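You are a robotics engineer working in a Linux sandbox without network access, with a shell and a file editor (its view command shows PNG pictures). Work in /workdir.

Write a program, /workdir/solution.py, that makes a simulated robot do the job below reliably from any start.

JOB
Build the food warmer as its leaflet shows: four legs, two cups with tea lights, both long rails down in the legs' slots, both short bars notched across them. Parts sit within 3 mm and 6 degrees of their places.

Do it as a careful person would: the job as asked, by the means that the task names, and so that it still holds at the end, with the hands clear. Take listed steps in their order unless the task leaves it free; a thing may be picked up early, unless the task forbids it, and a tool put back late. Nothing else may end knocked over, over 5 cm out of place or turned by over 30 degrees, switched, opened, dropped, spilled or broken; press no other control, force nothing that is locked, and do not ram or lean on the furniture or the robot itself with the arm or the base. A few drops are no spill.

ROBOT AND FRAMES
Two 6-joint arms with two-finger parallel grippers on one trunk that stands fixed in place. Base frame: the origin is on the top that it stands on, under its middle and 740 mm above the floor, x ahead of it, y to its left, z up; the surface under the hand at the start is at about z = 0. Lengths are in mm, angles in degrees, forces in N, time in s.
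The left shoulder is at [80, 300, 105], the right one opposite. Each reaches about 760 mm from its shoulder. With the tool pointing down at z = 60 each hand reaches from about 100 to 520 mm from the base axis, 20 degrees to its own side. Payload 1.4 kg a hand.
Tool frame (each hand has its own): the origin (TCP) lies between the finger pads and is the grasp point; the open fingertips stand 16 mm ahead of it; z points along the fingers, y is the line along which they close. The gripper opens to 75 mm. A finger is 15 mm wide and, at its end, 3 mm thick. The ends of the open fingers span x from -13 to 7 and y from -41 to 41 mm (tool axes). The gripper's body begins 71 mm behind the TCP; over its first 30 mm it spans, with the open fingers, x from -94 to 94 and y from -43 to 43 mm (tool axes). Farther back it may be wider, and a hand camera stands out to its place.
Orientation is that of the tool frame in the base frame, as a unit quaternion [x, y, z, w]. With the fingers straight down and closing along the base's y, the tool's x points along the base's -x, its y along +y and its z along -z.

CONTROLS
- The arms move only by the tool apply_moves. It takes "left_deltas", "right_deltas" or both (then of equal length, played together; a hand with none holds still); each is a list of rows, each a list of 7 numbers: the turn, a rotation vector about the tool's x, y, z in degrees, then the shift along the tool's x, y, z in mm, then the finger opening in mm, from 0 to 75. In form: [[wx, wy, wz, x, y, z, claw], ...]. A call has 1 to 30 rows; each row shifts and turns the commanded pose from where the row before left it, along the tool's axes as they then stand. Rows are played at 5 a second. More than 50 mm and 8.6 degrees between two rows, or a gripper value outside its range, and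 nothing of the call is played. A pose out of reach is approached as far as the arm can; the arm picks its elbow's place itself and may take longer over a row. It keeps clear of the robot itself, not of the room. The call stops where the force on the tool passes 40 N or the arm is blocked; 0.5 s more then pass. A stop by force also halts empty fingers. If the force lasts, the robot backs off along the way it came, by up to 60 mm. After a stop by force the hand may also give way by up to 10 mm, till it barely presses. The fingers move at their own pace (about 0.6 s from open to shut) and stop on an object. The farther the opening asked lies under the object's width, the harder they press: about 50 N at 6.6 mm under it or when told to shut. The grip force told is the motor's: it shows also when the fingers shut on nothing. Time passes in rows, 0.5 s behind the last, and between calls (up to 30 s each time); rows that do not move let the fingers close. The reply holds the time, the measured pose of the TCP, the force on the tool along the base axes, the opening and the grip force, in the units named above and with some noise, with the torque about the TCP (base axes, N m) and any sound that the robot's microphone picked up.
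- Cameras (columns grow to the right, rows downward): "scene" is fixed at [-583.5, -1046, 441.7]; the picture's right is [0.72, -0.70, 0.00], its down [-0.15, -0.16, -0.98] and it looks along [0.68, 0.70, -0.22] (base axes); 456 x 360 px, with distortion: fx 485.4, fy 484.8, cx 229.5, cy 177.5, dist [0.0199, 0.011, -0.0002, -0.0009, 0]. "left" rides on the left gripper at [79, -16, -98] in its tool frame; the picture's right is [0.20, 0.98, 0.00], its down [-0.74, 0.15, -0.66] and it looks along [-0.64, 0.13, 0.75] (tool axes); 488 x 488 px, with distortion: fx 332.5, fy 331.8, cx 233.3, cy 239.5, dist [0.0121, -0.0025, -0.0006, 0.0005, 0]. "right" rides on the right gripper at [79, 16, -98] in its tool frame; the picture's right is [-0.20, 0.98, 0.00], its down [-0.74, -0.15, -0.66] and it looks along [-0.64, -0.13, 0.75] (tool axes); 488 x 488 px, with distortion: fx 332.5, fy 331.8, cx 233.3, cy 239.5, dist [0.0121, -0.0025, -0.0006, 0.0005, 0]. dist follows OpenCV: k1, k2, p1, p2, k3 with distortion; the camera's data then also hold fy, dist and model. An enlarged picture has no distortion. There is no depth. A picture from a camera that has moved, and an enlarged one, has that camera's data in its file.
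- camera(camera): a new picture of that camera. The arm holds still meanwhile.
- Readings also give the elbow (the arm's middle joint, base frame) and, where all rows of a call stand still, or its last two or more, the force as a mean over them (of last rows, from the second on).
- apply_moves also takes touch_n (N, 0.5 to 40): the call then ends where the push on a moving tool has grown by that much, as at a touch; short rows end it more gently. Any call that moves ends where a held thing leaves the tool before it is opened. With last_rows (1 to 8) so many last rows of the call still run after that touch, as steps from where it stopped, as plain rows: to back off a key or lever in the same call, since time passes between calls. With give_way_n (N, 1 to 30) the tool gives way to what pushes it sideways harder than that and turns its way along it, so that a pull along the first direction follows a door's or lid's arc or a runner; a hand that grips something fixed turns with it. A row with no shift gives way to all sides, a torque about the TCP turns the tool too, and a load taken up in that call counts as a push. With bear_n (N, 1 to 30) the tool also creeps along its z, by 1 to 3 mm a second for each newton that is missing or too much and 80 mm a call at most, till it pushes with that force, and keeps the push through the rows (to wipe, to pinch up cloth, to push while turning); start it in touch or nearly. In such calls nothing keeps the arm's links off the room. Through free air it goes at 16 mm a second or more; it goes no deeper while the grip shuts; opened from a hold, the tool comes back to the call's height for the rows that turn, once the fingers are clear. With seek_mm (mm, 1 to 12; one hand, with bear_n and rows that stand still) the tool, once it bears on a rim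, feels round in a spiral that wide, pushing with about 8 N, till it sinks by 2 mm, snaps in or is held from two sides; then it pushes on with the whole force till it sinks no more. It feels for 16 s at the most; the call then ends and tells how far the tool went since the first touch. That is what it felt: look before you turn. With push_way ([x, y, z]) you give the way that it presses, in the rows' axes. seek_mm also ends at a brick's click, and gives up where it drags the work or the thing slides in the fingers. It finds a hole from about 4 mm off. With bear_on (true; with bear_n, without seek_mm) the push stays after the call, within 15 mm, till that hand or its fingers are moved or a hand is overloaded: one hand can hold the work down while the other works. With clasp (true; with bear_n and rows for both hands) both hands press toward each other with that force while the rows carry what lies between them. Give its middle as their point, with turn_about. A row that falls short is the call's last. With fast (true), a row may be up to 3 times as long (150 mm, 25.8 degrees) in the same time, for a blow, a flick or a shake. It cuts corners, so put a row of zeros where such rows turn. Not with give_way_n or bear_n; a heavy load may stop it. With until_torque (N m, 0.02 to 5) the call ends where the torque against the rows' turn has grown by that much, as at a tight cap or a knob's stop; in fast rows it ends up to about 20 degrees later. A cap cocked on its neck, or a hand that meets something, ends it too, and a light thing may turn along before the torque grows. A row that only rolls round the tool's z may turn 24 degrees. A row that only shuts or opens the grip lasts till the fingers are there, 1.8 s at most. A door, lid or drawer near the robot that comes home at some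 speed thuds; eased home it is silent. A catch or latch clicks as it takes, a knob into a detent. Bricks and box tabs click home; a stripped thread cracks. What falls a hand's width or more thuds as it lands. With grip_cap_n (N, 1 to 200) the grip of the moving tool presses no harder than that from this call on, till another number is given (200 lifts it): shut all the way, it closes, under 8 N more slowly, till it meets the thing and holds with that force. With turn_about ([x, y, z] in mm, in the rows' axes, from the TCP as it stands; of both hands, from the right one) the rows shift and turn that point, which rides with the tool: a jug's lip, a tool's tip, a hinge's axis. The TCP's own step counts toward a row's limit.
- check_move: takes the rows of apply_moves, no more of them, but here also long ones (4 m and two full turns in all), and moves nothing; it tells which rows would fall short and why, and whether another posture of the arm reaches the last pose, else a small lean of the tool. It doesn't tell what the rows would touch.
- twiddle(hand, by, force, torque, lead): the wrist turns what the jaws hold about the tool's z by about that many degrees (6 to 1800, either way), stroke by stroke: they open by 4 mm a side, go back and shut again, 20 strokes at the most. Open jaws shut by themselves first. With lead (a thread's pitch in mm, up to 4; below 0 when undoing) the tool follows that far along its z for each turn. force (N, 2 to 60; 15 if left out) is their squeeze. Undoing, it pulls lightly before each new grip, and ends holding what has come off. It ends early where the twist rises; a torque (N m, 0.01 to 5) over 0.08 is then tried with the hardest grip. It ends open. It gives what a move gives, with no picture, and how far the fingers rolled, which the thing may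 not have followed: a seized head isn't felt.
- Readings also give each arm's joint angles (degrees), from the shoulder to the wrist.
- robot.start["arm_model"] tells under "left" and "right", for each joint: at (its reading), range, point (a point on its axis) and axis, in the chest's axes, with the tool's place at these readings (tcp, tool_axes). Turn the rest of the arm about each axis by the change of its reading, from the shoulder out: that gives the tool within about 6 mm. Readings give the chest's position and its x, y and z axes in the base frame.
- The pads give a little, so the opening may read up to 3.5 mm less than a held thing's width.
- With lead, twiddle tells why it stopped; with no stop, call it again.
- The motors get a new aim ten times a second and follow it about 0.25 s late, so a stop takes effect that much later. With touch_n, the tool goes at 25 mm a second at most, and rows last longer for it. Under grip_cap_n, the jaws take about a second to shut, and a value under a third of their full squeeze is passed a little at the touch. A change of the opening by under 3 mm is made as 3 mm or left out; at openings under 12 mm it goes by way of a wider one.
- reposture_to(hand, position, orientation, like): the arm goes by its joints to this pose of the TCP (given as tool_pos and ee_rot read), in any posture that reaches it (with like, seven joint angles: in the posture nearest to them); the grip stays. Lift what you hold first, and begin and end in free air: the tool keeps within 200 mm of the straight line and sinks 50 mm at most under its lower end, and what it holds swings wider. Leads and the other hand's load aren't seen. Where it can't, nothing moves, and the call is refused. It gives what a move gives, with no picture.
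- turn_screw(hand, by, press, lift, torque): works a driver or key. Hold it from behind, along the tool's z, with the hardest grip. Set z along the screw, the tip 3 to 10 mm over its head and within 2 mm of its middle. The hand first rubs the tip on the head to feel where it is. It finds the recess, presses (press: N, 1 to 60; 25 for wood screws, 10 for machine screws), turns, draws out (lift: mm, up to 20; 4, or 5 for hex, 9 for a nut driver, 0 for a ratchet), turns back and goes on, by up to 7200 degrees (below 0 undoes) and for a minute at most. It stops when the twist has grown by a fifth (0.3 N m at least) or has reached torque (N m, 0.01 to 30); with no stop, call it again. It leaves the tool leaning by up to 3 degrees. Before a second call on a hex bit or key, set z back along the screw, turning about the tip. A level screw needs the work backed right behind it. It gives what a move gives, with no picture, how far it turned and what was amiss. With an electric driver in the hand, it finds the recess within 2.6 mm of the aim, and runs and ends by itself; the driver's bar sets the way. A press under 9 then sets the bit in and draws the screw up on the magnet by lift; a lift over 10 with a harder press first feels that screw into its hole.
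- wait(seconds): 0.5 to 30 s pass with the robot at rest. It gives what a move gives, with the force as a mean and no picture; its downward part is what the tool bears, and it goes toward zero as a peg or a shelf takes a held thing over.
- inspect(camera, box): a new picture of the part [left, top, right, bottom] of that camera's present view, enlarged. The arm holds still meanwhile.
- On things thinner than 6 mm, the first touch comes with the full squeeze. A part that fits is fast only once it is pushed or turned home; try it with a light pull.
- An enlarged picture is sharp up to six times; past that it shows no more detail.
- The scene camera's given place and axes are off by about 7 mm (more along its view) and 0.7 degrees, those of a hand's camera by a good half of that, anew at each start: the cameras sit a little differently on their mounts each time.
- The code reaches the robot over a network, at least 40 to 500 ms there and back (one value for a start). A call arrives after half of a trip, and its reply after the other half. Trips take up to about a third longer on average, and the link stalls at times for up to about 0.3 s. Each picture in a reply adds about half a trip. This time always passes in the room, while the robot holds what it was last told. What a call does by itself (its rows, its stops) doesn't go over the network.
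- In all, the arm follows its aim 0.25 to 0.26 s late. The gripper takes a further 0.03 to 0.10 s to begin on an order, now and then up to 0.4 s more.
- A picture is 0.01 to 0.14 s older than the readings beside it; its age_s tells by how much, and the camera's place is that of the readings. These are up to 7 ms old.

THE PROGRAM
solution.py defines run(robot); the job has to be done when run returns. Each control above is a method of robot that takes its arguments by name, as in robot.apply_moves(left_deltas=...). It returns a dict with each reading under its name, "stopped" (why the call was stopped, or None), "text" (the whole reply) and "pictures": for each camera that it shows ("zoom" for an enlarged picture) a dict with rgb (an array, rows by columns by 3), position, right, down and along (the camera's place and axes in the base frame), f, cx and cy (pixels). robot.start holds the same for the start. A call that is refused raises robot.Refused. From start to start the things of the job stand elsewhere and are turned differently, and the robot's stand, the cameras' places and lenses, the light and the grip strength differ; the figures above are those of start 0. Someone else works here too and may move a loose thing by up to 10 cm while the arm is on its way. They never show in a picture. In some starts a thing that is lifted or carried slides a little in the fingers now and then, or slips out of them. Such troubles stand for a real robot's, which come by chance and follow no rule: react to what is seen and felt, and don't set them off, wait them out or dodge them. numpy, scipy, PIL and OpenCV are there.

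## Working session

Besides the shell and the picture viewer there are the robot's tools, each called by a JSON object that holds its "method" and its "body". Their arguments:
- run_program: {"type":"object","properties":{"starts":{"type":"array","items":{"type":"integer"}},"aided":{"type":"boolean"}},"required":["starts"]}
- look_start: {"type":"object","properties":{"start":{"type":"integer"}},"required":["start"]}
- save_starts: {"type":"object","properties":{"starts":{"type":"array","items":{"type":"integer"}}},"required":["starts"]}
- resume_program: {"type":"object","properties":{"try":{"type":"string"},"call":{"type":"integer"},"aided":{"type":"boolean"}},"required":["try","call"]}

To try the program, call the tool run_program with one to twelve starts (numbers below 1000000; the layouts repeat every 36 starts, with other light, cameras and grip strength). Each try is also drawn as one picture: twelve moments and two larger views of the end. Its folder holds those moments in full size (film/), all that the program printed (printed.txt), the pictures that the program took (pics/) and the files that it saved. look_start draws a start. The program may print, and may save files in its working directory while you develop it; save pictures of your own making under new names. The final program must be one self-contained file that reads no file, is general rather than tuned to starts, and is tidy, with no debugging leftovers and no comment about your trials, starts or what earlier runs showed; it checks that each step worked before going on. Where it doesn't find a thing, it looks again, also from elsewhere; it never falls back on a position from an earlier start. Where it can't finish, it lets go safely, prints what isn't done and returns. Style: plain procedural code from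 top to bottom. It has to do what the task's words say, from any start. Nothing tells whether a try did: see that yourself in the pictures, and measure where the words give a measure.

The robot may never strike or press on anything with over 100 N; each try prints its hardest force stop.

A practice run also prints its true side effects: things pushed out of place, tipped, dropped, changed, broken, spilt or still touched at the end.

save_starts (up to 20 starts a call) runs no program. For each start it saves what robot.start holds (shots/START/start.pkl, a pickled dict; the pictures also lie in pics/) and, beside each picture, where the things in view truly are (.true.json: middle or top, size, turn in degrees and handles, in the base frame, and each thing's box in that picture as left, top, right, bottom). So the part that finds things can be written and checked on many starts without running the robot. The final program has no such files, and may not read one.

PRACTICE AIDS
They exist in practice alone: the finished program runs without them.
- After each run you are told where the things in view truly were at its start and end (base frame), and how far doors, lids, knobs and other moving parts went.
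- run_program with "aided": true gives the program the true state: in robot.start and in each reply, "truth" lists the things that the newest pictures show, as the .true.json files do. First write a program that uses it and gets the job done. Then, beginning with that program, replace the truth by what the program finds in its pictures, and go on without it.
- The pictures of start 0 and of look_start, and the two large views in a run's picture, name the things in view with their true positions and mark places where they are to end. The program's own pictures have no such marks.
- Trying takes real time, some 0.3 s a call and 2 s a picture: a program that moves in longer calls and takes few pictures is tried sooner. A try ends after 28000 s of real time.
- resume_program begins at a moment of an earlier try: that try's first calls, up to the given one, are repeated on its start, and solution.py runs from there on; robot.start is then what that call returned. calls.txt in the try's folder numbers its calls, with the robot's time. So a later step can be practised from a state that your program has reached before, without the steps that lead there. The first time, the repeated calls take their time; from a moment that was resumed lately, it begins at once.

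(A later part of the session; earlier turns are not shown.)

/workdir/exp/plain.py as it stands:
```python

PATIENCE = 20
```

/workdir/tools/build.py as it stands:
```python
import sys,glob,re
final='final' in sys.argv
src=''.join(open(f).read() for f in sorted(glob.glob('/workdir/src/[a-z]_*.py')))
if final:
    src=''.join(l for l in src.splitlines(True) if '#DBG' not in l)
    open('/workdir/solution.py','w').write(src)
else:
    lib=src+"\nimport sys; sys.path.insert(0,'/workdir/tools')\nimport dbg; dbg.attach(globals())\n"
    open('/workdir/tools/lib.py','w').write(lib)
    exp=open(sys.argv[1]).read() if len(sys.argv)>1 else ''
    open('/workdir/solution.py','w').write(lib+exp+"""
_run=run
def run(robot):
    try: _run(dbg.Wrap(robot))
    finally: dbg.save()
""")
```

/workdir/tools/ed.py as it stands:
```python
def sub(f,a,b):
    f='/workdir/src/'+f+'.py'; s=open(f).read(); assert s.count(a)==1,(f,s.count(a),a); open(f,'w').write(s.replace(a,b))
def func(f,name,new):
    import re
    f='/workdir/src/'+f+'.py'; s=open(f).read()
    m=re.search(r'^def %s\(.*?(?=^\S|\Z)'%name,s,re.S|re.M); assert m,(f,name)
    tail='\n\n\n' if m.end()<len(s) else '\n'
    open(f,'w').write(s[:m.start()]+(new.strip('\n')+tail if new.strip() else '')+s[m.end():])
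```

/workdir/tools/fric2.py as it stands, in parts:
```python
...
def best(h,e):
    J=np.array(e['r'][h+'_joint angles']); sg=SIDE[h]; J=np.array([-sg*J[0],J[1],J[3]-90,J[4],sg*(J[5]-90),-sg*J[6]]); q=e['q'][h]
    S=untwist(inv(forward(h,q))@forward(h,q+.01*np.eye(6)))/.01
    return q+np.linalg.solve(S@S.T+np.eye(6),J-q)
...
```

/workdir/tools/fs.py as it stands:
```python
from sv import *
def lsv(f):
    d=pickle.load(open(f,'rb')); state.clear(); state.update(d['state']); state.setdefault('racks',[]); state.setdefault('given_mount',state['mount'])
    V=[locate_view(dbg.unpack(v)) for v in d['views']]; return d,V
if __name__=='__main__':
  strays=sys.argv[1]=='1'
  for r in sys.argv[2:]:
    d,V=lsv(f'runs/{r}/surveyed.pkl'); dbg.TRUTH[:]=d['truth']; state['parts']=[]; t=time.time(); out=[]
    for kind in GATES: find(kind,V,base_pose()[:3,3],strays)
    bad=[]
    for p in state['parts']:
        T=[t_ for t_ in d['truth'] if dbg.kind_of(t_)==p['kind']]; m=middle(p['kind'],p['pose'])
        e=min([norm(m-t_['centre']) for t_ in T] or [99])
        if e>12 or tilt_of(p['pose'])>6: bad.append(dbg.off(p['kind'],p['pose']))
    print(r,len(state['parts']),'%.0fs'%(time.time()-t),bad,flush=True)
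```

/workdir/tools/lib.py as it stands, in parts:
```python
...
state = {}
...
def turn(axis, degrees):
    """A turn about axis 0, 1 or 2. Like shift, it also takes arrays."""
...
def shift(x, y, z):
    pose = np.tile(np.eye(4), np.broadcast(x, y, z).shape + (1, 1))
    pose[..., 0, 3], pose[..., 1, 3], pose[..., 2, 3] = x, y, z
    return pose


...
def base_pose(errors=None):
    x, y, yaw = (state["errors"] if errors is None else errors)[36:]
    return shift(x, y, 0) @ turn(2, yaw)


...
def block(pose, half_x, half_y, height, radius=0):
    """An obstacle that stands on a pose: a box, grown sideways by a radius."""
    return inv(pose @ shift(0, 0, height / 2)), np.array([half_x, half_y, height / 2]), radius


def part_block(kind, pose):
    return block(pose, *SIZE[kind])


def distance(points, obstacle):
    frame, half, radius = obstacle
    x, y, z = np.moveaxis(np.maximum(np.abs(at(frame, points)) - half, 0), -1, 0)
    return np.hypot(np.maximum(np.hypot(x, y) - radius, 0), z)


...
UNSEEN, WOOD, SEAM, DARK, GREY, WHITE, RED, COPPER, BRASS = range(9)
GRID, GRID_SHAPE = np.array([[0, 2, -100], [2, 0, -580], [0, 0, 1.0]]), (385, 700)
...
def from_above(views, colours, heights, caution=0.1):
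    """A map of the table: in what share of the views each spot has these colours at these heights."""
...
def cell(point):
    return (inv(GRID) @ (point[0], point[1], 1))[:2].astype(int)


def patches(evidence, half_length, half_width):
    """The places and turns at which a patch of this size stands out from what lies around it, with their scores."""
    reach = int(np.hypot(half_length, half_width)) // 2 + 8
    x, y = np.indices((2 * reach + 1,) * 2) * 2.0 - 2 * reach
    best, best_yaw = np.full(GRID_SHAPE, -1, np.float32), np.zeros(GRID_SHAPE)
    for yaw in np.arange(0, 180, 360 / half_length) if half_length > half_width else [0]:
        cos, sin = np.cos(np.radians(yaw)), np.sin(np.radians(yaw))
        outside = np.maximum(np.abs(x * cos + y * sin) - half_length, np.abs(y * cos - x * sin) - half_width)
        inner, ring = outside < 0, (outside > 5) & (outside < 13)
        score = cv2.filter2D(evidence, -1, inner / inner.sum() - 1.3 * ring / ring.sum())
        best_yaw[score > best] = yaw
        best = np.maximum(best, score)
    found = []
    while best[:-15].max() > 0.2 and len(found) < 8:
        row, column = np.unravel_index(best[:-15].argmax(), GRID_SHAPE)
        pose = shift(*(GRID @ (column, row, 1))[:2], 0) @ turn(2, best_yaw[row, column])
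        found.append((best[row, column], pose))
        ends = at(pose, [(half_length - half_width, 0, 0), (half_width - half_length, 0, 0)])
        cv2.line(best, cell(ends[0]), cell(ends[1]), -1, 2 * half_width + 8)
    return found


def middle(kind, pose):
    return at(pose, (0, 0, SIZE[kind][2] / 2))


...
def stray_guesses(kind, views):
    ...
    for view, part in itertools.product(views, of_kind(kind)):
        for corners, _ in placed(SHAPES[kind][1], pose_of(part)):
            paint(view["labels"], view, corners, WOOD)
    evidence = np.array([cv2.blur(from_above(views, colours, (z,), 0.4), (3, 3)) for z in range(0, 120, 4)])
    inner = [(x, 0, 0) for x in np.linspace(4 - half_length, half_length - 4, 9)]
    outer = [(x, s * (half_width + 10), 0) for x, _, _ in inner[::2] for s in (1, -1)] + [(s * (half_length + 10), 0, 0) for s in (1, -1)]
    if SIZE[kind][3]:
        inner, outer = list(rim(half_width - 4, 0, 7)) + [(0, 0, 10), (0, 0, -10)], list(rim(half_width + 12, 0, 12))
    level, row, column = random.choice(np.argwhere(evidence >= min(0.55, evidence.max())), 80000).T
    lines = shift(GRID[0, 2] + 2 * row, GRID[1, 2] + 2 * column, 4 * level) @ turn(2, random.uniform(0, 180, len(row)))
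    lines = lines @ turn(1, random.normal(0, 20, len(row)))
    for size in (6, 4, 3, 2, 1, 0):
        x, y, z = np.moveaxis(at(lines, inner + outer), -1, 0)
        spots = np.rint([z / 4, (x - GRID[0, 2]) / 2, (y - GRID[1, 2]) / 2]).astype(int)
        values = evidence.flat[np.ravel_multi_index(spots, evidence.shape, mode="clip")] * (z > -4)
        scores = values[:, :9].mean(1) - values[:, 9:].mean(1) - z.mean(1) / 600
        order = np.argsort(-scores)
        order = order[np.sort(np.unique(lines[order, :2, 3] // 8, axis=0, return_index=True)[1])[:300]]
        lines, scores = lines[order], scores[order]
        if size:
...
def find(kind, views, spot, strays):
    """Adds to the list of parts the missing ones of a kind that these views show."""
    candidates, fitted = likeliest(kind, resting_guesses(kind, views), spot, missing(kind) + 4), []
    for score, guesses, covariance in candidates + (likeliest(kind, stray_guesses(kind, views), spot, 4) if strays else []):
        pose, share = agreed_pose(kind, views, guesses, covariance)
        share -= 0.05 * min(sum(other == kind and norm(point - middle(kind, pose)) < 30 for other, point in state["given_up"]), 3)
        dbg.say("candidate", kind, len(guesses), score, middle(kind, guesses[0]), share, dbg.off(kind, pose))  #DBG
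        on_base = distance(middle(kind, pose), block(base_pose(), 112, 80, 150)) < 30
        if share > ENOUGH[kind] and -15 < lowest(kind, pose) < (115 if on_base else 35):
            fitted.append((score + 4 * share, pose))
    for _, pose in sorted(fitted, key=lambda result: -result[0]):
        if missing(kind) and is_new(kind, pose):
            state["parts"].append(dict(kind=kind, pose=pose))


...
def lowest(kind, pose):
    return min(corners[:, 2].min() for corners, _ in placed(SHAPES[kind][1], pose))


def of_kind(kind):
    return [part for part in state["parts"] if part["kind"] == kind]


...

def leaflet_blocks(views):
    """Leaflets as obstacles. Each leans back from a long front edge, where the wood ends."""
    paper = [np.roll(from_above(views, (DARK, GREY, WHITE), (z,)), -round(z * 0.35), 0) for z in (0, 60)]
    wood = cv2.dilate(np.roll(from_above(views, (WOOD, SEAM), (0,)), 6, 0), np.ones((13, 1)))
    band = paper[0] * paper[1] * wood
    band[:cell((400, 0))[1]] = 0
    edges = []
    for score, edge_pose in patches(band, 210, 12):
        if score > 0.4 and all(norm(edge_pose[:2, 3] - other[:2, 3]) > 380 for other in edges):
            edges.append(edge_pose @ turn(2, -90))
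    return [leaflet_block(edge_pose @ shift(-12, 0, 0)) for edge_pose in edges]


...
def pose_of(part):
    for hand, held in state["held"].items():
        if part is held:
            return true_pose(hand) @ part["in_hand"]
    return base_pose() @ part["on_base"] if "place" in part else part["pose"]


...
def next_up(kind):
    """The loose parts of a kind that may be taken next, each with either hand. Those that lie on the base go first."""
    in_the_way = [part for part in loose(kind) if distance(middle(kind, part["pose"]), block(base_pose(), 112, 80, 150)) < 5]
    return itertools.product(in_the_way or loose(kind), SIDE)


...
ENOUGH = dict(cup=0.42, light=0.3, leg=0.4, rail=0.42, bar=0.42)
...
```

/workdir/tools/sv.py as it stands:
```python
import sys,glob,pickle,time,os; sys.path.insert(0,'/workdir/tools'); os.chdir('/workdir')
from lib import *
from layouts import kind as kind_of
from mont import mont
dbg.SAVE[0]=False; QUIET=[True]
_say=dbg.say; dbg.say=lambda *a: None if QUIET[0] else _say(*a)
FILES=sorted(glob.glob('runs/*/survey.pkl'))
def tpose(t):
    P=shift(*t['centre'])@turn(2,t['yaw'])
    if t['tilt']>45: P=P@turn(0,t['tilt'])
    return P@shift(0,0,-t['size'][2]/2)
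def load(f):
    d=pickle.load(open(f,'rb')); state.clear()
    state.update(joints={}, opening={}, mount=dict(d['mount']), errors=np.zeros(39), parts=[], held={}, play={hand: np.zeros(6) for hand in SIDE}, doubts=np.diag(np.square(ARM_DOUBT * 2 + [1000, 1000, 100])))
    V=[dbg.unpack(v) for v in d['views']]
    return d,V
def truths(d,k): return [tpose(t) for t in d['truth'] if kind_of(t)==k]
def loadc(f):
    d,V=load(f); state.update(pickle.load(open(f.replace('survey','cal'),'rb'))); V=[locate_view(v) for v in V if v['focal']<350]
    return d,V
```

```bash
cd /workdir && cat src/h_move.py
```

```text
# ---------------------------------------------------------------- moving

JOINT_SETS = np.array(list(itertools.product((0, 1), repeat=6)))[1:]
SCATTER = np.array([0.12, 0.2, 0.28, 0.2, 0.13, 0.15])


def between(hand, start, end, stride):
    """Joint angles from start to end, in rows of at most that length."""
    poses = forward(hand, np.linspace(start, end, 11))
    steps = untwist(inv(poses[:-1]) @ poses[1:])
    count = max(norm(steps[:, :3], axis=1).max() / stride, norm(steps[:, 3:], axis=1).max() / 8, np.abs(end - start).max() / 80) * 10
    return list(np.linspace(start, end, int(count) + 2)[1:])


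def play(hand, path, claw=None, rest=0, **options):
    """Leads an arm's aim through a list of joint angles and then rests for some rows. An arm that does not get through is adrift.
    If it fell short, its aim is no longer well known: it backs off, and keeps a margin from the ends of its joints."""
    claw = state["claw"][hand] = state["claw"][hand] if claw is None else float(np.clip(claw, 0, 75))
    aims, margin = [state["aim"][hand]], state["adrift"].get(hand, 0)
    for joints in path:
        aims += between(hand, aims[-1], limited(joints, margin), 40)
    aims += aims[-1:] * rest
    poses = forward(hand, np.array(aims))
    rows = [[*step[3:], *step[:3], claw] for step in untwist(inv(poses[:-1]) @ poses[1:]).tolist()]
    for first in range(0, len(rows), 30):
        state["aim"][hand] = aims[min(first + 30, len(rows))]
        reply = note(state["robot"].apply_moves(**{hand + "_deltas": rows[first:first + 30]}, **options))
        if reply["stopped"] or "out of reach" in reply["text"] or np.abs(state["aim"][hand] - state["joints"][hand]).max() > 15:
            state["aim"][hand], state["sag"][hand] = state["joints"][hand], SAG
            state["adrift"][hand] = margin if reply["stopped"] else min(margin + 2.5, 10)
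            if not reply["stopped"] and not margin:
                play(hand, aims[:norm(aims - angles(hand), axis=1).argmin()][:-4:-1])
            raise RuntimeError(f"the {hand} arm did not get through: {reply['stopped'] or 'it fell short'}")


def sag_and_drag(hand, joints):
    """For each row of joint angles: how far the aim has to lie off to bear the weight, and how much more to overcome friction."""
    reach = np.mean([norm(frame[:, :2, 3] - (60, 300 * SIDE[hand]), axis=1) for frame in links(hand, joints)[:3]], 0)
    strain = 1 + np.outer(reach / 350 - 0.73, np.eye(6)[1])
    load = LOAD_SAG[state["held"][hand]["kind"]] if hand in state["held"] else 0
    return (state["sag"][hand] + load) * strain, state["drag"][hand] * strain


def lead(hand, path, free=True, rest=2, **options):
    """Takes the joints through these angles. The aim runs ahead of each moving joint by what its friction takes,
    and in free air that amount is learnt from where the joint comes to rest."""
    start, path = state["joints"][hand], np.r_[[angles(hand)], path]
    sag, drag = sag_and_drag(hand, path)
    moving, ways = np.ptp(path, axis=0) > 0.04, np.sign(np.diff(path, axis=0))
    resting = start + sag[0] + np.clip(state["aim"][hand] - start - sag[0], -0.6 * drag[0], 0.6 * drag[0])
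    aims = np.r_[[start + sag[0] + 0.8 * ways[0] * drag[0]], path[1:] + sag[1:] + ways * (drag[1:] + BACKLASH)]
    play(hand, np.where(moving, aims, resting), rest=rest, **options)
    dbg.led(hand, path, moving, ways[-1], free)  #DBG
    if free:
        stuck = np.abs(state["joints"][hand] - start) < 0.3 * np.abs(path[-1] - path[0])
        miss = (state["aim"][hand] - state["joints"][hand] - sag[-1] - ways[-1] * (drag[-1] - 0.2 * stuck)) * moving
        state["sag"][hand] = np.clip(state["sag"][hand] + 0.3 * miss.clip(-1, 1), SAG - 2, SAG + 2)
        state["drag"][hand] = np.clip(state["drag"][hand] + 0.1 * miss * ways[-1], 0.6 * DRAG, 1.5 * DRAG)


def glide(hand, target, stride=10, **options):
    """Moves the tool straight to a pose."""
    start = true_pose(hand)
    step = untwist(inv(start) @ target)
    path = readings_for(hand, start @ twist(np.linspace(0, 1, int(norm(step[:3]) / stride) + 2)[:, None] * step))
    lead(hand, path[1:], **options)


def slopes_of(hand, joints, carried):
    """How a frame that the tool carries moves in its own axes for one degree of each joint."""
    poses = true_pose(hand, joints + np.r_[np.zeros((1, 6)), 0.1 * np.eye(6)]) @ carried
    return untwist(inv(poses[0]) @ poses[1:]).T / 0.1


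def settle(hand, goal, weights, tries=16):
    """Brings the joints so near to a goal that the weighted error is about one, unless something is in the way. Each joint
    that moves adds some scatter, so each step takes the set of joints that promises most, or all where none promises much."""
    square, sag = weights.T @ weights, state["sag"][hand]
    for tried in range(tries):
        error = weights @ (goal - angles(hand))
        if norm(error) < 1 + 0.5 * tried / tries:
            break
        steps = np.array([np.linalg.solve(square * np.outer(used, used) + 0.02 * np.eye(6), used * (error @ weights))
                          for used in JOINT_SETS])
        costs = norm(error - steps @ weights.T, axis=1) ** 2 + (JOINT_SETS * SCATTER ** 2 + 0.02 * steps ** 2) @ np.diag(square)
        in_vain = costs.min() > max(0.75 * error @ error, 1.7) and tried < tries / 2
        lead(hand, [angles(hand) + steps[-1 if in_vain else costs.argmin()]])
        if np.abs(state["sag"][hand] - sag).max() > 1:
            state["sag"][hand] = sag
            dbg.say("BLOCKED", hand)  #DBG
            break
    dbg.say("settle", tried, weights @ (goal - angles(hand)))  #DBG


def load_balls(hand, opening):
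    """Balls that fill a hand and what it holds."""
    balls = hand_balls(hand, opening)
    if hand in state["held"]:
        part = state["held"][hand]
        balls = np.r_[balls, part_balls(part["kind"], part["in_hand"])]
    return balls


def travel(hand, goal, claw=None):
    """Takes an arm up, across and down to these joint angles, by the lowest way that is well clear of everything."""
    balls, blocks = load_balls(hand, max(state["opening"][hand], claw or 0)), obstacles(hand)
    ladders, heights = [raised(hand, joints, np.arange(0, 300, 15)) for joints in (angles(hand), goal)], []
    for ladder in ladders:
        gaps, lows = clearance(hand, ladder, balls, blocks)
        heights.append(lows.min(1)[np.minimum.accumulate(gaps) > min(gaps[0], 10) - 15])
    routes = []
    for fold, level in itertools.product((False, True), range(45, 260, 25)):
        up, down = (ladder[:np.argmax(height >= min(level, height.max())) + 1] for ladder, height in zip(ladders, heights))
        corners = [up[-1]] + [np.r_[end[-1][0], mirrored(hand, (0, *FOLDED))[1:]] for end in (up, down) if fold] + [down[-1]]
        gaps, lows = clearance(hand, np.concatenate([np.linspace(a, b, 16) for a, b in zip(corners, corners[1:])]), balls, blocks)
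        routes.append((min(gaps.min(), lows.min(), 30), up[1:], corners[1:], down[-2::-1]))
        if routes[-1][0] == 30:
            break
    gap, up, across, down = max(routes, key=lambda route: route[0])
    dbg.say("travel", hand, "gap", gap, len(up), len(across), len(down), goal)  #DBG
    if len(up):
        lead(hand, up, free=False, rest=0)
    lead(hand, across, free=False, claw=claw)
    if len(down):
        lead(hand, down)


def parked(hand):
    return mirrored(hand, (60, *STRETCHED))


def park(hand):
    if hand in state["adrift"] or np.abs(angles(hand) - parked(hand)).max() > 5:
        travel(hand, parked(hand))
        anchor(hand)


def anchor(hand):
    """Ties the aim of a parked arm to the robot's own, since rows only ever tell changes."""
    pose = forward(hand, parked(hand))
    state["adrift"].pop(hand, 0)
    try:
        note(state["robot"].reposture_to(hand=hand, position=pose[:3, 3].tolist(),
                                         orientation=Rotation.from_matrix(pose[:3, :3]).as_quat().tolist()))
        state["aim"][hand], state["sag"][hand] = parked(hand), SAG
    except state["robot"].Refused:
        play(hand, [parked(hand)])


def viewpoints(hand, target, near, far, count, floor=40, across=None):
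    """Up to so many different postures from which a hand's camera sees a point from about so far:
    from above, or at a slant across a given direction."""
    tilt, lean, roll, reach = state["random"].uniform((-15, -45, -130, near), (60, 45, 130, far), (4000, 4)).T
    swing = np.degrees(np.arctan2(target[1] - 300 * SIDE[hand], target[0] - 60))
    turns = turn(2, swing) @ turn(1, -tilt) @ turn(0, lean) @ turn(2, roll) @ TOOL_DOWN
    sights = at(turns @ state["mount"][hand], reach[:, None, None] * unit(np.array([0, -0.35, 1])))[:, 0]
    joints = readings_for(hand, shift(*(target - sights).T) @ turns)
    rays = unit(sights - (turns @ state["mount"][hand])[:, :3, 3])
    slant = np.degrees(np.arccos(-rays[:, 2]))
    costs = (reach - near) / 100 + ((slant / 45) ** 2 if across is None else (slant / 15 - 3) ** 2 + 12 * (rays @ across) ** 2)
    good = (joint_room(joints) > 5) & (slant < 60)
    good &= np.cumsum(good) < 600
    if good.any():
        gaps, lows = clearance(hand, joints[good], load_balls(hand, 75), obstacles(hand))
        good[good] = (gaps > 35) & (lows.min(1) > floor)
    joints, costs, chosen = joints[good], costs[good], []
    while len(chosen) < min(count, len(joints)):
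        apart = np.min([norm(joints - other, axis=1) for other in chosen] + [np.full(len(joints), 120)], axis=0)
        chosen.append(joints[np.argmax(apart / 30 - costs)])
    return chosen
```

View /workdir/pics/t41.png

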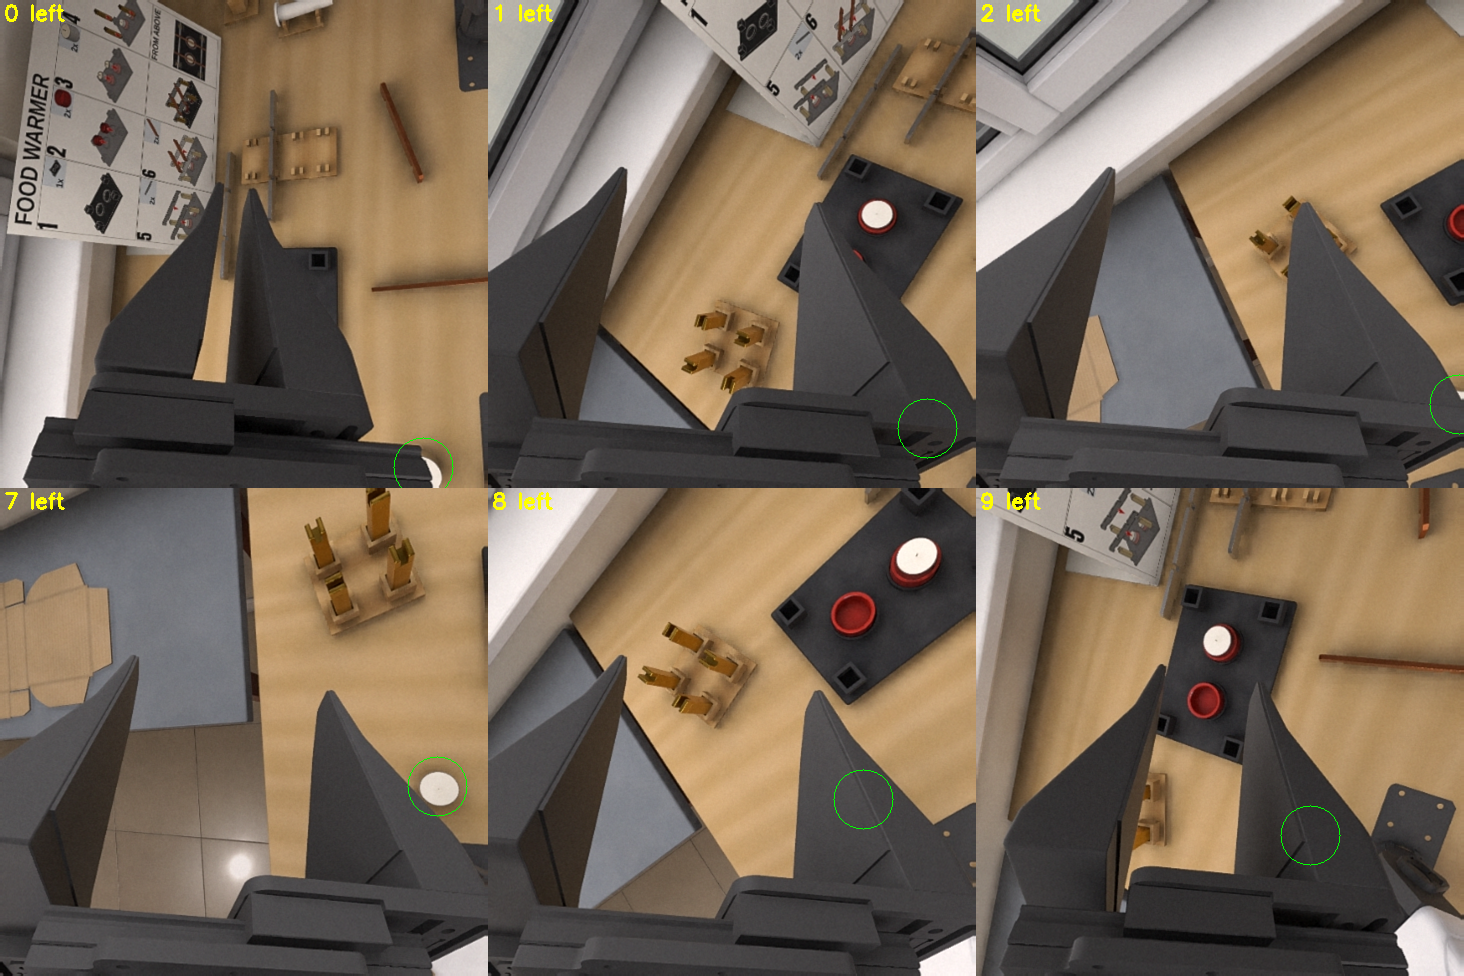

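```bash
cd /workdir && cat > tools/t42.py <<'E'
from fs import *
import cv2
ims=[]
for r in sorted(glob.glob('runs/03[89]_start*')+glob.glob('runs/040_start*')):
    d,V=lsv(r+'/surveyed.pkl'); 
    W=from_above(V,(WOOD,SEAM),(0,))
    wood=cv2.morphologyEx((W>0.6).astype(np.uint8),cv2.MORPH_OPEN,np.ones((9,9)))
    hull=cv2.convexHull(max(cv2.findContours(wood,cv2.RETR_EXTERNAL,cv2.CHAIN_APPROX_SIMPLE)[0],key=cv2.contourArea))
    P=(GRID@np.c_[hull[:,0],np.ones(len(hull))].T).T[:,:2]
    lf=[np.linalg.inv(b[0])[:2,3].round() for b in state['fixtures'][:-2]]
    print(r[5:],int(r.split('start')[1])%36,P.min(0),P.max(0),lf,np.round(state['stretch']),flush=True)
    im=cv2.cvtColor((W*255).astype(np.uint8),cv2.COLOR_GRAY2BGR); cv2.polylines(im,[hull],True,(0,0,255),2); ims.append(cv2.resize(im[::-1,::-1],None,fx=.4,fy=.4,interpolation=cv2.INTER_AREA))
cv2.imwrite('pics/t42.png',np.vstack([np.hstack(ims[i:i+6]) for i in range(0,36,6)]))
E
time python tools/t42.py
```

```text
038_start108 0 [ -98. -580.] [668. 818.] [array([ 591., -317.])] [-409.  368.]
038_start109 1 [-100. -580.] [668. 444.] [array([ 591., -319.])] [-398.  346.]
038_start110 2 [-100. -580.] [668. 518.] [array([ 591., -217.])] [-234.  466.]
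038_start111 3 [ -98. -580.] [668. 818.] [array([ 591., -319.])] [-393.  313.]
038_start112 4 [ -94. -580.] [668. 708.] [array([595., -19.]), array([ 609., -561.])] [-81. 616.]
038_start113 5 [ -96. -580.] [668. 520.] [array([ 591., -215.])] [-256.  390.]
038_start114 6 [-100. -580.] [668. 460.] [array([ 591., -319.])] [-337.  324.]
038_start115 7 [-100. -580.] [668. 416.] [array([ 593., -319.])] [-366.  303.]
038_start116 8 [-100. -580.] [668. 482.] [array([ 589., -319.])] [-354.  395.]
038_start117 9 [ -98. -580.] [668. 522.] [array([ 591., -215.])] [-235.  426.]
038_start118 10 [ -98. -580.] [668. 468.] [array([ 587., -293.])] [-338.  341.]
038_start119 11 [-100. -580.] [668. 618.] [array([561., -86.])] [-166.  529.]
039_start120 12 [ -96. -580.] [668. 472.] [array([ 589., -295.])] [-381.  366.]
039_start121 13 [-100. -580.] [648. 386.] [array([ 541., -369.]), array([625., 769.])] [-466.  274.]
039_start122 14 [-100. -580.] [668. 454.] [array([ 591., -319.])] [-377.  255.]
039_start123 15 [-100. -580.] [668. 522.] [array([ 591., -217.])] [-258.  397.]
039_start124 16 [-100. -580.] [668. 460.] [array([ 591., -319.])] [-358.  331.]
039_start125 17 [-100. -580.] [668. 818.] [array([ 595., -317.])] [-350.  314.]
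039_start126 18 [-100. -580.] [668. 472.] [array([ 591., -317.])] [-361.  341.]
039_start127 19 [-100. -580.] [668. 476.] [array([ 591., -319.])] [-374.  356.]
039_start128 20 [-100. -580.] [668. 618.] [array([ 591., -115.])] [-119.  566.]
039_start129 21 [-100. -580.] [668. 524.] [array([ 591., -217.])] [-327.  440.]
039_start130 22 [-100. -580.] [646. 770.] [array([541.,  41.]), array([ 553., -511.])] [ 27. 714.]
039_start131 23 [-100. -580.] [668. 818.] [array([ 591., -319.])] [-397.  292.]
040_start132 24 [-100. -580.] [668. 526.] [array([ 589., -219.])] [-218.  446.]
040_start133 25 [-100. -580.] [668. 444.] [array([ 589., -319.])] [-355.  342.]
040_start134 26 [-100. -580.] [668. 518.] [array([ 589., -217.])] [-286.  413.]
040_start135 27 [-100. -580.] [668. 474.] [array([ 591., -319.])] [-348.  350.]
040_start136 28 [ -90. -580.] [668. 476.] [array([ 591., -317.])] [-380.  302.]
040_start137 29 [-100. -580.] [668. 488.] [array([ 593., -355.])] [-385.  371.]
040_start138 30 [ -98. -580.] [668. 616.] [array([ 593., -117.])] [-125.  517.]
040_start139 31 [-100. -580.] [652. 560.] [array([ 547., -169.])] [-296.  407.]
040_start140 32 [-100. -580.] [668. 818.] [array([589.,  95.]), array([ 601., -455.])] [ 42. 724.]
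040_start141 33 [ -98. -580.] [668. 452.] [array([ 591., -319.])] [-299.  360.]
040_start142 34 [-100. -580.] [668. 524.] [array([ 579., -187.])] [-248.  425.]
040_start143 35 [-100. -580.] [668. 476.] [array([ 591., -317.])] [-369.  373.]
real	0m32.831s
user	0m31.494s
sys	0m0.962s
```

View /workdir/pics/t42.png

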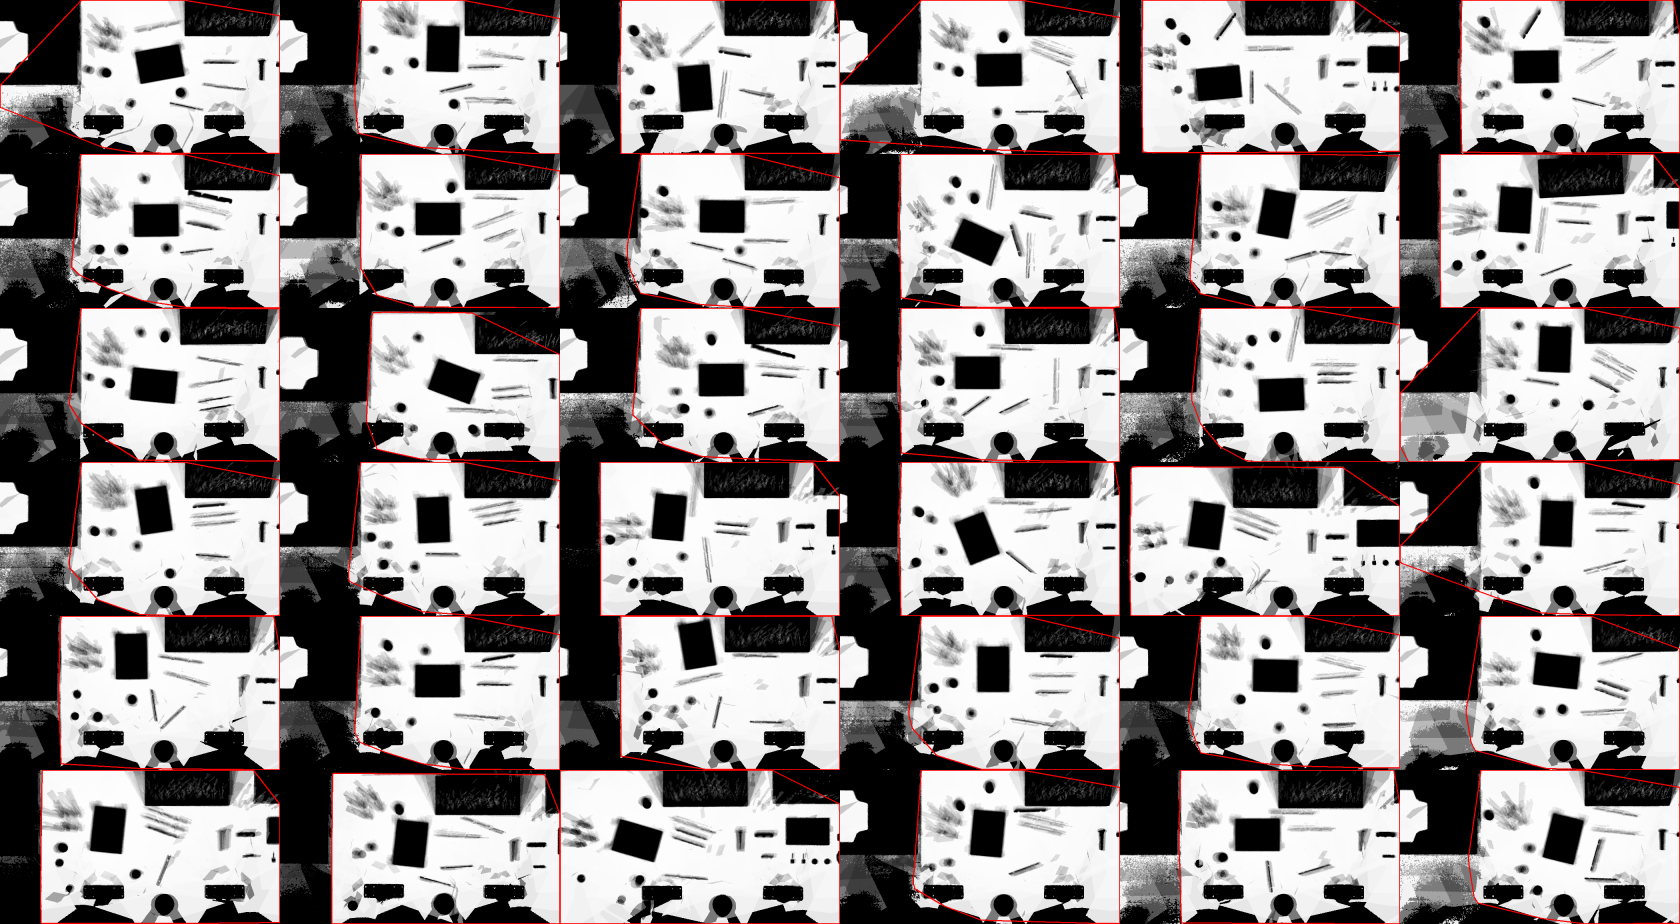

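```bash
cd /workdir && cat src/e_room.py && sed -n 1,60p src/d_arm.py | grep -n "def begin" ; grep -n -A22 "^def begin" src/d_arm.py; cat tools/ed.py; cat tools/pl.py | head -50; grep -n "WALL\|GRID" src/*.py | cut -c1-120
```

```text
# ---------------------------------------------------------------- keeping clear

SIZE = dict(base=(112, 80, 13, 0), cup=(0, 0, 20, 23.5), light=(0, 0, 24, 19), leg=(9, 9, 88, 0),
            rail=(112, 3, 24, 0), bar=(80, 3, 24, 0))
BODY_BALLS = 37


def block(pose, half_x, half_y, height, radius=0):
    """An obstacle that stands on a pose: a box, grown sideways by a radius."""
    return inv(pose @ shift(0, 0, height / 2)), np.array([half_x, half_y, height / 2]), radius


def part_block(kind, pose):
    return block(pose, *SIZE[kind])


def distance(points, obstacle):
    frame, half, radius = obstacle
    x, y, z = np.moveaxis(np.maximum(np.abs(at(frame, points)) - half, 0), -1, 0)
    return np.hypot(np.maximum(np.hypot(x, y) - radius, 0), z)


def hand_balls(hand, opening):
    """Balls (x, y, z, radius) that fill the fingers, the gripper and its camera, in the tool frame."""
    balls = [(x, y, -71, 10) for x in np.linspace(-86, 0, 6) for y in np.linspace(-34, 34, 5)]
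    balls += [(-44, 0, z, 32) for z in (-100, -130, -160)] + [(x, -8 * SIDE[hand], -118, 12) for x in (10, 30, 50)]
    balls.append((86, -16 * SIDE[hand], -112, 26))
    for z, back, radius in ((14.5, -13, 1.5), (9, -18, 2), (3, -23, 2.7), (-4, -29, 3.5), (-12, -35, 4.7), (-22, -46, 6.5),
                            (-34, -60, 9), (-50, -94, 11.5)):
        for x in np.linspace(back + radius, 7.5 - radius, 6):
            balls += [(x, s * (opening / 2 + radius), z, radius) for s in (1, -1)]
    return np.array(balls)


def part_balls(kind, pose):
    half_x, half_y, height, radius = SIZE[kind]
    flat = rim(radius - 8, 0, 8)[:, :2] if radius else [(x, 0) for x in np.linspace(half_y - half_x, half_x - half_y, half_x // 4)]
    size = 8 if radius else half_y
    points = [(x, y, z) for x, y in flat for z in np.linspace(size, height - size, height // 10)]
    return np.c_[at(pose, points), np.full(len(points), size)]


def arm_balls(hand, joints):
    """Balls along an arm's links, from the middle of the upper arm to the wrist, for each row of joint angles."""
    elbow, wrist, root, _ = links(hand, joints)
    points = np.concatenate([at(elbow, [(0, 0, -100), (0, 0, -50), (0, 0, 0)]),
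                             at(elbow, [(x, 0, 60) for x in (50, 100, 150, 200, 245)]),
                             at(root, [(-40, 0, 30), (0, 0, 0), (0, 0, 55)])], -2)
    return points, np.array([42] * 10 + [56])


def clearance(hand, joints, balls, obstacles):
    """For each row of joint readings: how far arm and balls stay from the obstacles, and how low each ball gets."""
    foot, offsets, _ = arm_errors(hand)
    arm, sizes = arm_balls(hand, joints + offsets)
    points = np.concatenate([at(true_pose(hand, joints), balls[:, :3]), at(foot, arm)], 1)
    sizes = np.r_[balls[:, 3], sizes]
    gaps = np.full(len(joints), 100.0)
    middle = points[:, :len(balls)].mean(1)
    reach = (norm(points[0, :len(balls)] - middle[0], axis=1) + balls[:, 3]).max()
    for obstacle in obstacles:
        gaps = np.minimum(gaps, (distance(points[:, len(balls):], obstacle) - sizes[len(balls):]).min(1))
        near = distance(middle, obstacle) < reach + 30
        gaps[near] = np.minimum(gaps[near], (distance(points[near], obstacle) - sizes).min(1))
    return gaps, (points[..., 2] - sizes)[:, :len(balls)]


def raised(hand, joints, heights):
    """The joint angles with the tool higher by each of these heights, leaning outward where the wrist needs it."""
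    poses = shift(0, 0, np.asarray(heights, float)) @ forward(hand, joints)
    for _ in range(5):
        angles = inverse(hand, poses)
        lean = 0.45 * np.maximum(angles[:, 3] - max(HIGHEST[3] - 3, joints[3]), 0)
        poses[:, :3, :3] = (turn(2, angles[:, 0]) @ turn(1, -lean) @ turn(2, -angles[:, 0]) @ poses)[:, :3, :3]
    return limited(inverse(hand, poses))
65:def begin(robot):
66-    state.clear()
67-    state.update(robot=robot, random=np.random.default_rng(0), parts=[], fixtures=[], racks=[], held={}, last_seen={},
68-                 given_up=[], tried=[], blocked=[], adrift={}, joints={}, opening={}, errors=np.r_[np.zeros(36), 380, 0, 0])
69-    for name, value in dict(play=np.zeros(6), sag=SAG, drag=DRAG, claw=75.0).items():
70-        state[name] = dict.fromkeys(SIDE, value)
71-    note(robot.start)
72-    mounts = {hand: inv(true_pose(hand)) @ camera_pose(robot.start["pictures"][hand]) for hand in SIDE}
73-    # The wrists may be some degrees off their readings, but the fingertips start within a few mm of theirs.
74-    doubts = np.diag(np.square(ARM_DOUBT * 2 + [0] * 3))
75-    slopes = np.hstack([[(true_pose(hand, errors=0.01 * row) - true_pose(hand))[:3, 3] / 0.01 for row in np.eye(39)] for hand in SIDE]).T
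76-    doubts -= doubts @ slopes.T @ inv(slopes @ doubts @ slopes.T + 2.5 ** 2 * np.eye(6)) @ slopes @ doubts
77-    state.update(aim=dict(state["joints"]), mount=dict(mounts), given_mount=mounts, doubts=doubts)
78-
79-
80-def photo(hand):
81-    return make_view(state["robot"].camera(camera=hand)["pictures"][hand], hand)
82-
83-
84-def close_up(view, points, margin=12):
85-    """An enlarged picture of the part of a view that holds these points."""
86-    size = view["rgb"].shape[0]
87-    uv = pixels(view, np.asarray(points, float)).clip(0, size)
def sub(f,a,b):
    f='/workdir/src/'+f+'.py'; s=open(f).read(); assert s.count(a)==1,(f,s.count(a),a); open(f,'w').write(s.replace(a,b))
def func(f,name,new):
    import re
    f='/workdir/src/'+f+'.py'; s=open(f).read()
    m=re.search(r'^def %s\(.*?(?=^\S|\Z)'%name,s,re.S|re.M); assert m,(f,name)
    tail='\n\n\n' if m.end()<len(s) else '\n'
    open(f,'w').write(s[:m.start()]+(new.strip('\n')+tail if new.strip() else '')+s[m.end():])
from sv import *
from tab import things
LEAF={2:(583,-215),4:(583,-15),5:(583,-215),9:(583,-215),11:(583,-115),15:(583,-215),20:(583,-115),21:(583,-215),22:(533,35),24:(583,-215),26:(583,-215),30:(583,-115),31:(533,-165),32:(583,85),34:(583,-215)}
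EXTRA={13:[(157,211)],14:[(502,52)],17:[(230,263)],20:[(59,449)],21:[(164,439)],6:[(191,199)],32:[(501,375)]}
def setup(s):
    T=things(s); state.clear()
    class R: start=pickle.load(open('shots/%d/start.pkl'%s,'rb'))
    begin(R); state['joints']={h:parked(h) for h in SIDE}; state['aim']=dict(state['joints']); state['play']={h:np.zeros(6) for h in SIDE}
    B=[tpose(t) for t in T if kind_of(t)=='base'][0]; state['errors'][36:]=B[0,3],B[1,3],yaw_of(B)
    state['parts']=[dict(kind=kind_of(t),pose=tpose(t)) for t in T if kind_of(t) in GATES]+[dict(kind='cup',pose=shift(*p,0)) for p in EXTRA.get(s,[])]
    L=[t['centre'][:2] for t in T if kind_of(t)=='leaflet']; L=L[0] if L else LEAF[s]
    lo=min(at(p['pose'],[(SIZE[p['kind']][0]*a,0,0) for a in(1,-1)])[:,1].min() for p in state['parts'])-65
    state['racks']=[block(shift(*p['pose'][:2,3],0)@turn(2,yaw_of(p['pose'])),24,24,28) for p in loose('leg')]
    state['fixtures']=[leaflet_block(shift(L[0]-96,L[1],0)),block(shift(500,lo-300,0),170,300,215),block(shift(300,lo-300,0),100,300,80)]
if __name__=='__main__':
  for s in (map(int,sys.argv[1:]) if len(sys.argv)>1 else range(36)):
    setup(s); out=[]; t0=time.time(); C=[]; dbg.say=lambda *a: C.append(a)
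    out.append('far%.0f'%max(norm(p['pose'][:2,3]-base_pose()[:2,3]) for p in state['parts']))
    out.append('vp%s'%[len(viewpoints(h,base_pose()[:3,3],240,480,6,150)) or -len(viewpoints(h,base_pose()[:3,3],480,700,6,150)) for h in SIDE])
    while open_places():
        pl=open_places(); k=PLACES[pl[0]][0]; job=None
        try: job=choose_job(pl)
        except RuntimeError: pass
        if not job:
            out.append(k+':NONE'); part=(loose(k) or [dict(kind=k)])[0]; place=pl[0]
            if 'pose' not in part: state['parts'].append(part)
        else:
            part,h,P,g,place=job; out.append('%s%s%.0f'%(k[:2],h[0].upper(),max(c[2] for c in C[-1][2]) if C[-1][0]=='jobs' else -C[-1][2][0][1]))
            if place in SIDE: place=pl[0]
        part.update(place=place,on_base=PLACES[place][1])
    print(s,*out,'%.0fs'%(time.time()-t0))
src/f_find.py:6:GRID, GRID_SHAPE = np.array([[0, 2, -100], [2, 0, -580], [0, 0, 1.0]]), (385, 700)
src/f_find.py:65:    hits, looks = np.zeros(GRID_SHAPE, np.float32), np.zeros(GRID_SHAPE, np.float32)
src/f_find.py:70:        to_picture = lens @ (inv(view["pose"]) @ shift(0, 0, z))[:3, [0, 1, 3]] @ GRID
src/f_find.py:71:        labels = cv2.warpPerspective(view["labels"], to_picture, GRID_SHAPE[::-1], flags=cv2.WARP_INVER
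src/f_find.py:78:    return (inv(GRID) @ (point[0], point[1], 1))[:2].astype(int)
src/f_find.py:85:    best, best_yaw = np.full(GRID_SHAPE, -1, np.float32), np.zeros(GRID_SHAPE)
src/f_find.py:95:        row, column = np.unravel_index(best[:-15].argmax(), GRID_SHAPE)
src/f_find.py:96:        pose = shift(*(GRID @ (column, row, 1))[:2], 0) @ turn(2, best_yaw[row, column])
src/f_find.py:137:    lines = shift(GRID[0, 2] + 2 * row, GRID[1, 2] + 2 * column, 4 * level) @ turn(2, random.uniform(0
src/f_find.py:141:        spots = np.rint([z / 4, (x - GRID[0, 2]) / 2, (y - GRID[1, 2]) / 2]).astype(int)
src/g_plan.py:19:WALL = [block(shift(740, 0, 0), 50, 900, 900), block(shift(690, 0, 95), 52, 900, 38)]
src/g_plan.py:100:    blocks = trunk(hand) + WALL
```

```bash
cd /workdir && cat > /tmp/e1.py <<'E'
import sys; sys.path.insert(0,'/workdir/tools')
from ed import *
sub('f_find','(385, 700)','(410, 700)')
sub('f_find','while best[:-15].max() > 0.2 and len(found) < 8:\n        row, column = np.unravel_index(best[:-15].argmax(), GRID_SHAPE)',
    'while best[:-40].max() > 0.2 and len(found) < 8:\n        row, column = np.unravel_index(best[:-40].argmax(), GRID_SHAPE)')
sub('f_find','''    level, row, column = random.choice(np.argwhere(evidence >= min(0.55, evidence.max())), 80000).T
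    lines = shift(GRID[0, 2] + 2 * row, GRID[1, 2] + 2 * column, 4 * level) @ turn(2, random.uniform(0, 180, len(row)))
    lines = lines @ turn(1, random.normal(0, 20, len(row)))
''','''    points = np.argwhere(evidence >= min(0.55, evidence.max()))[:, [1, 2, 0]] * (2, 2, 4) + (*GRID[:2, 2], 0)
    points = points[may_lie(points)]
    if not len(points):
        return []
    lines = shift(*random.choice(points, 80000).T) @ turn(2, random.uniform(0, 180, 80000)) @ turn(1, random.normal(0, 20, 80000))
''')
sub('f_find','''        on_base = distance(middle(kind, pose), block(base_pose(), 112, 80, 150)) < 30
        if share > ENOUGH[kind] and -15 < lowest(kind, pose) < (115 if on_base else 35):
''','''        if share > ENOUGH[kind] and -15 < lowest(kind, pose) < (115 if off_base(middle(kind, pose)) < 30 else 35):
''')
func('f_find','is_new','''
def off_base(points):
    return distance(points, block(base_pose(), 112, 80, 150))


def may_lie(points):
    """Whether a part may have its middle at these points: over the table, and high up only over the base."""
    return (points[..., :2] < state["table_ends"]).all(-1) & ((points[..., 2] < 70) | (off_base(points) < 30))


def is_new(kind, pose):
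    """Whether a part could be at this pose, as another thing than those that are known."""
    known = [part_block(kind, pose_of(part)) for part in of_kind(kind)] + state["fixtures"]
    return may_lie(middle(kind, pose)) and all(distance(middle(kind, pose), other) > 8 for other in known)
''')
sub('f_find','def leaflet_blocks(views):','''def table_ends(views):
    """Where the wooden top ends beyond the base: ahead, at the wall, and to the left."""
    first_column, first_row = cell((340, base_pose()[1, 3] + 140))
    wood = from_above(views, (WOOD, SEAM), (0,))[first_row:, first_column:] > 0.6
    columns = np.argmin(np.r_[np.convolve(wood.mean(0), np.ones(30) / 30, "valid") > 0.1, False])
    rows = np.max(np.flatnonzero(wood[:, :columns + 1].mean(1) > 0.3), initial=0)
    return (GRID @ (first_column + columns, first_row + rows, 1))[:2]


def leaflet_blocks(views):''')
sub('g_plan','if distance(middle(kind, part["pose"]), block(base_pose(), 112, 80, 150)) < 5]','if off_base(middle(kind, part["pose"])) < 5]')
E
python /tmp/e1.py && python tools/build.py exp/plain.py && cat > tools/t42.py <<'E'
from fs import *
for r in sorted(glob.glob('runs/03[89]_start*')+glob.glob('runs/040_start*')):
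    d,V=lsv(r+'/surveyed.pkl'); 
    print(r[5:],int(r.split('start')[1])%36,table_ends(V),table_ends(V[:11]+[v for v in V if v['hand']=='right'][:11]),np.round(state['stretch']),base_pose()[:2,3].round(),flush=True)
E
python tools/t42.py
```

```text
038_start108 0 [694. 408.] [694. 408.] [-409.  368.] [346.  20.]
038_start109 1 [696. 408.] [696. 408.] [-398.  346.] [421.   4.]
038_start110 2 [696. 510.] [696. 510.] [-234.  466.] [227. 141.]
038_start111 3 [696. 408.] [696. 408.] [-393.  313.] [316.  22.]
038_start112 4 [698. 702.] [698. 702.] [-81. 616.] [253. 323.]
038_start113 5 [694. 508.] [694. 508.] [-256.  390.] [332. 137.]
038_start114 6 [696. 410.] [696. 410.] [-337.  324.] [334.  38.]
038_start115 7 [694. 408.] [694. 408.] [-366.  303.] [342.  29.]
038_start116 8 [694. 408.] [694. 408.] [-354.  395.] [354.   8.]
038_start117 9 [698. 510.] [698. 510.] [-235.  426.] [227. 131.]
038_start118 10 [694. 408.] [694. 410.] [-338.  341.] [367.  36.]
038_start119 11 [694. 614.] [694. 614.] [-166.  529.] [386. 241.]
039_start120 12 [694. 408.] [694. 408.] [-381.  366.] [279.  49.]
039_start121 13 [646. 356.] [646. 356.] [-466.  274.] [300. -50.]
039_start122 14 [694. 412.] [694. 412.] [-377.  255.] [307.  12.]
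039_start123 15 [694. 510.] [694. 510.] [-258.  397.] [342. 131.]
039_start124 16 [696. 410.] [696. 410.] [-358.  331.] [234.  11.]
039_start125 17 [694. 408.] [694. 410.] [-350.  314.] [458.  44.]
039_start126 18 [696. 406.] [696. 408.] [-361.  341.] [425.  50.]
039_start127 19 [694. 410.] [694. 410.] [-374.  356.] [377.  52.]
039_start128 20 [694. 612.] [694. 612.] [-119.  566.] [390. 271.]
039_start129 21 [694. 510.] [694. 510.] [-327.  440.] [285. 132.]
039_start130 22 [646. 760.] [646. 760.] [ 27. 714.] [349. 384.]
039_start131 23 [696. 408.] [696. 408.] [-397.  292.] [358.  36.]
040_start132 24 [694. 510.] [694. 512.] [-218.  446.] [463. 161.]
040_start133 25 [694. 410.] [694. 410.] [-355.  342.] [341.  31.]
040_start134 26 [696. 508.] [694. 508.] [-286.  413.] [519. 131.]
040_start135 27 [696. 408.] [696. 410.] [-348.  350.] [400.  53.]
040_start136 28 [694. 410.] [694. 410.] [-380.  302.] [368.  42.]
040_start137 29 [696. 410.] [696. 410.] [-385.  371.] [392.  35.]
040_start138 30 [694. 606.] [694. 606.] [-125.  517.] [367. 277.]
040_start139 31 [652. 552.] [652. 552.] [-296.  407.] [299. 165.]
040_start140 32 [692. 762.] [692. 762.] [ 42. 724.] [314. 431.]
040_start141 33 [694. 408.] [694. 408.] [-299.  360.] [349.  80.]
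040_start142 34 [694. 510.] [694. 510.] [-248.  425.] [342. 130.]
040_start143 35 [696. 412.] [696. 412.] [-369.  373.] [322.   3.]
```

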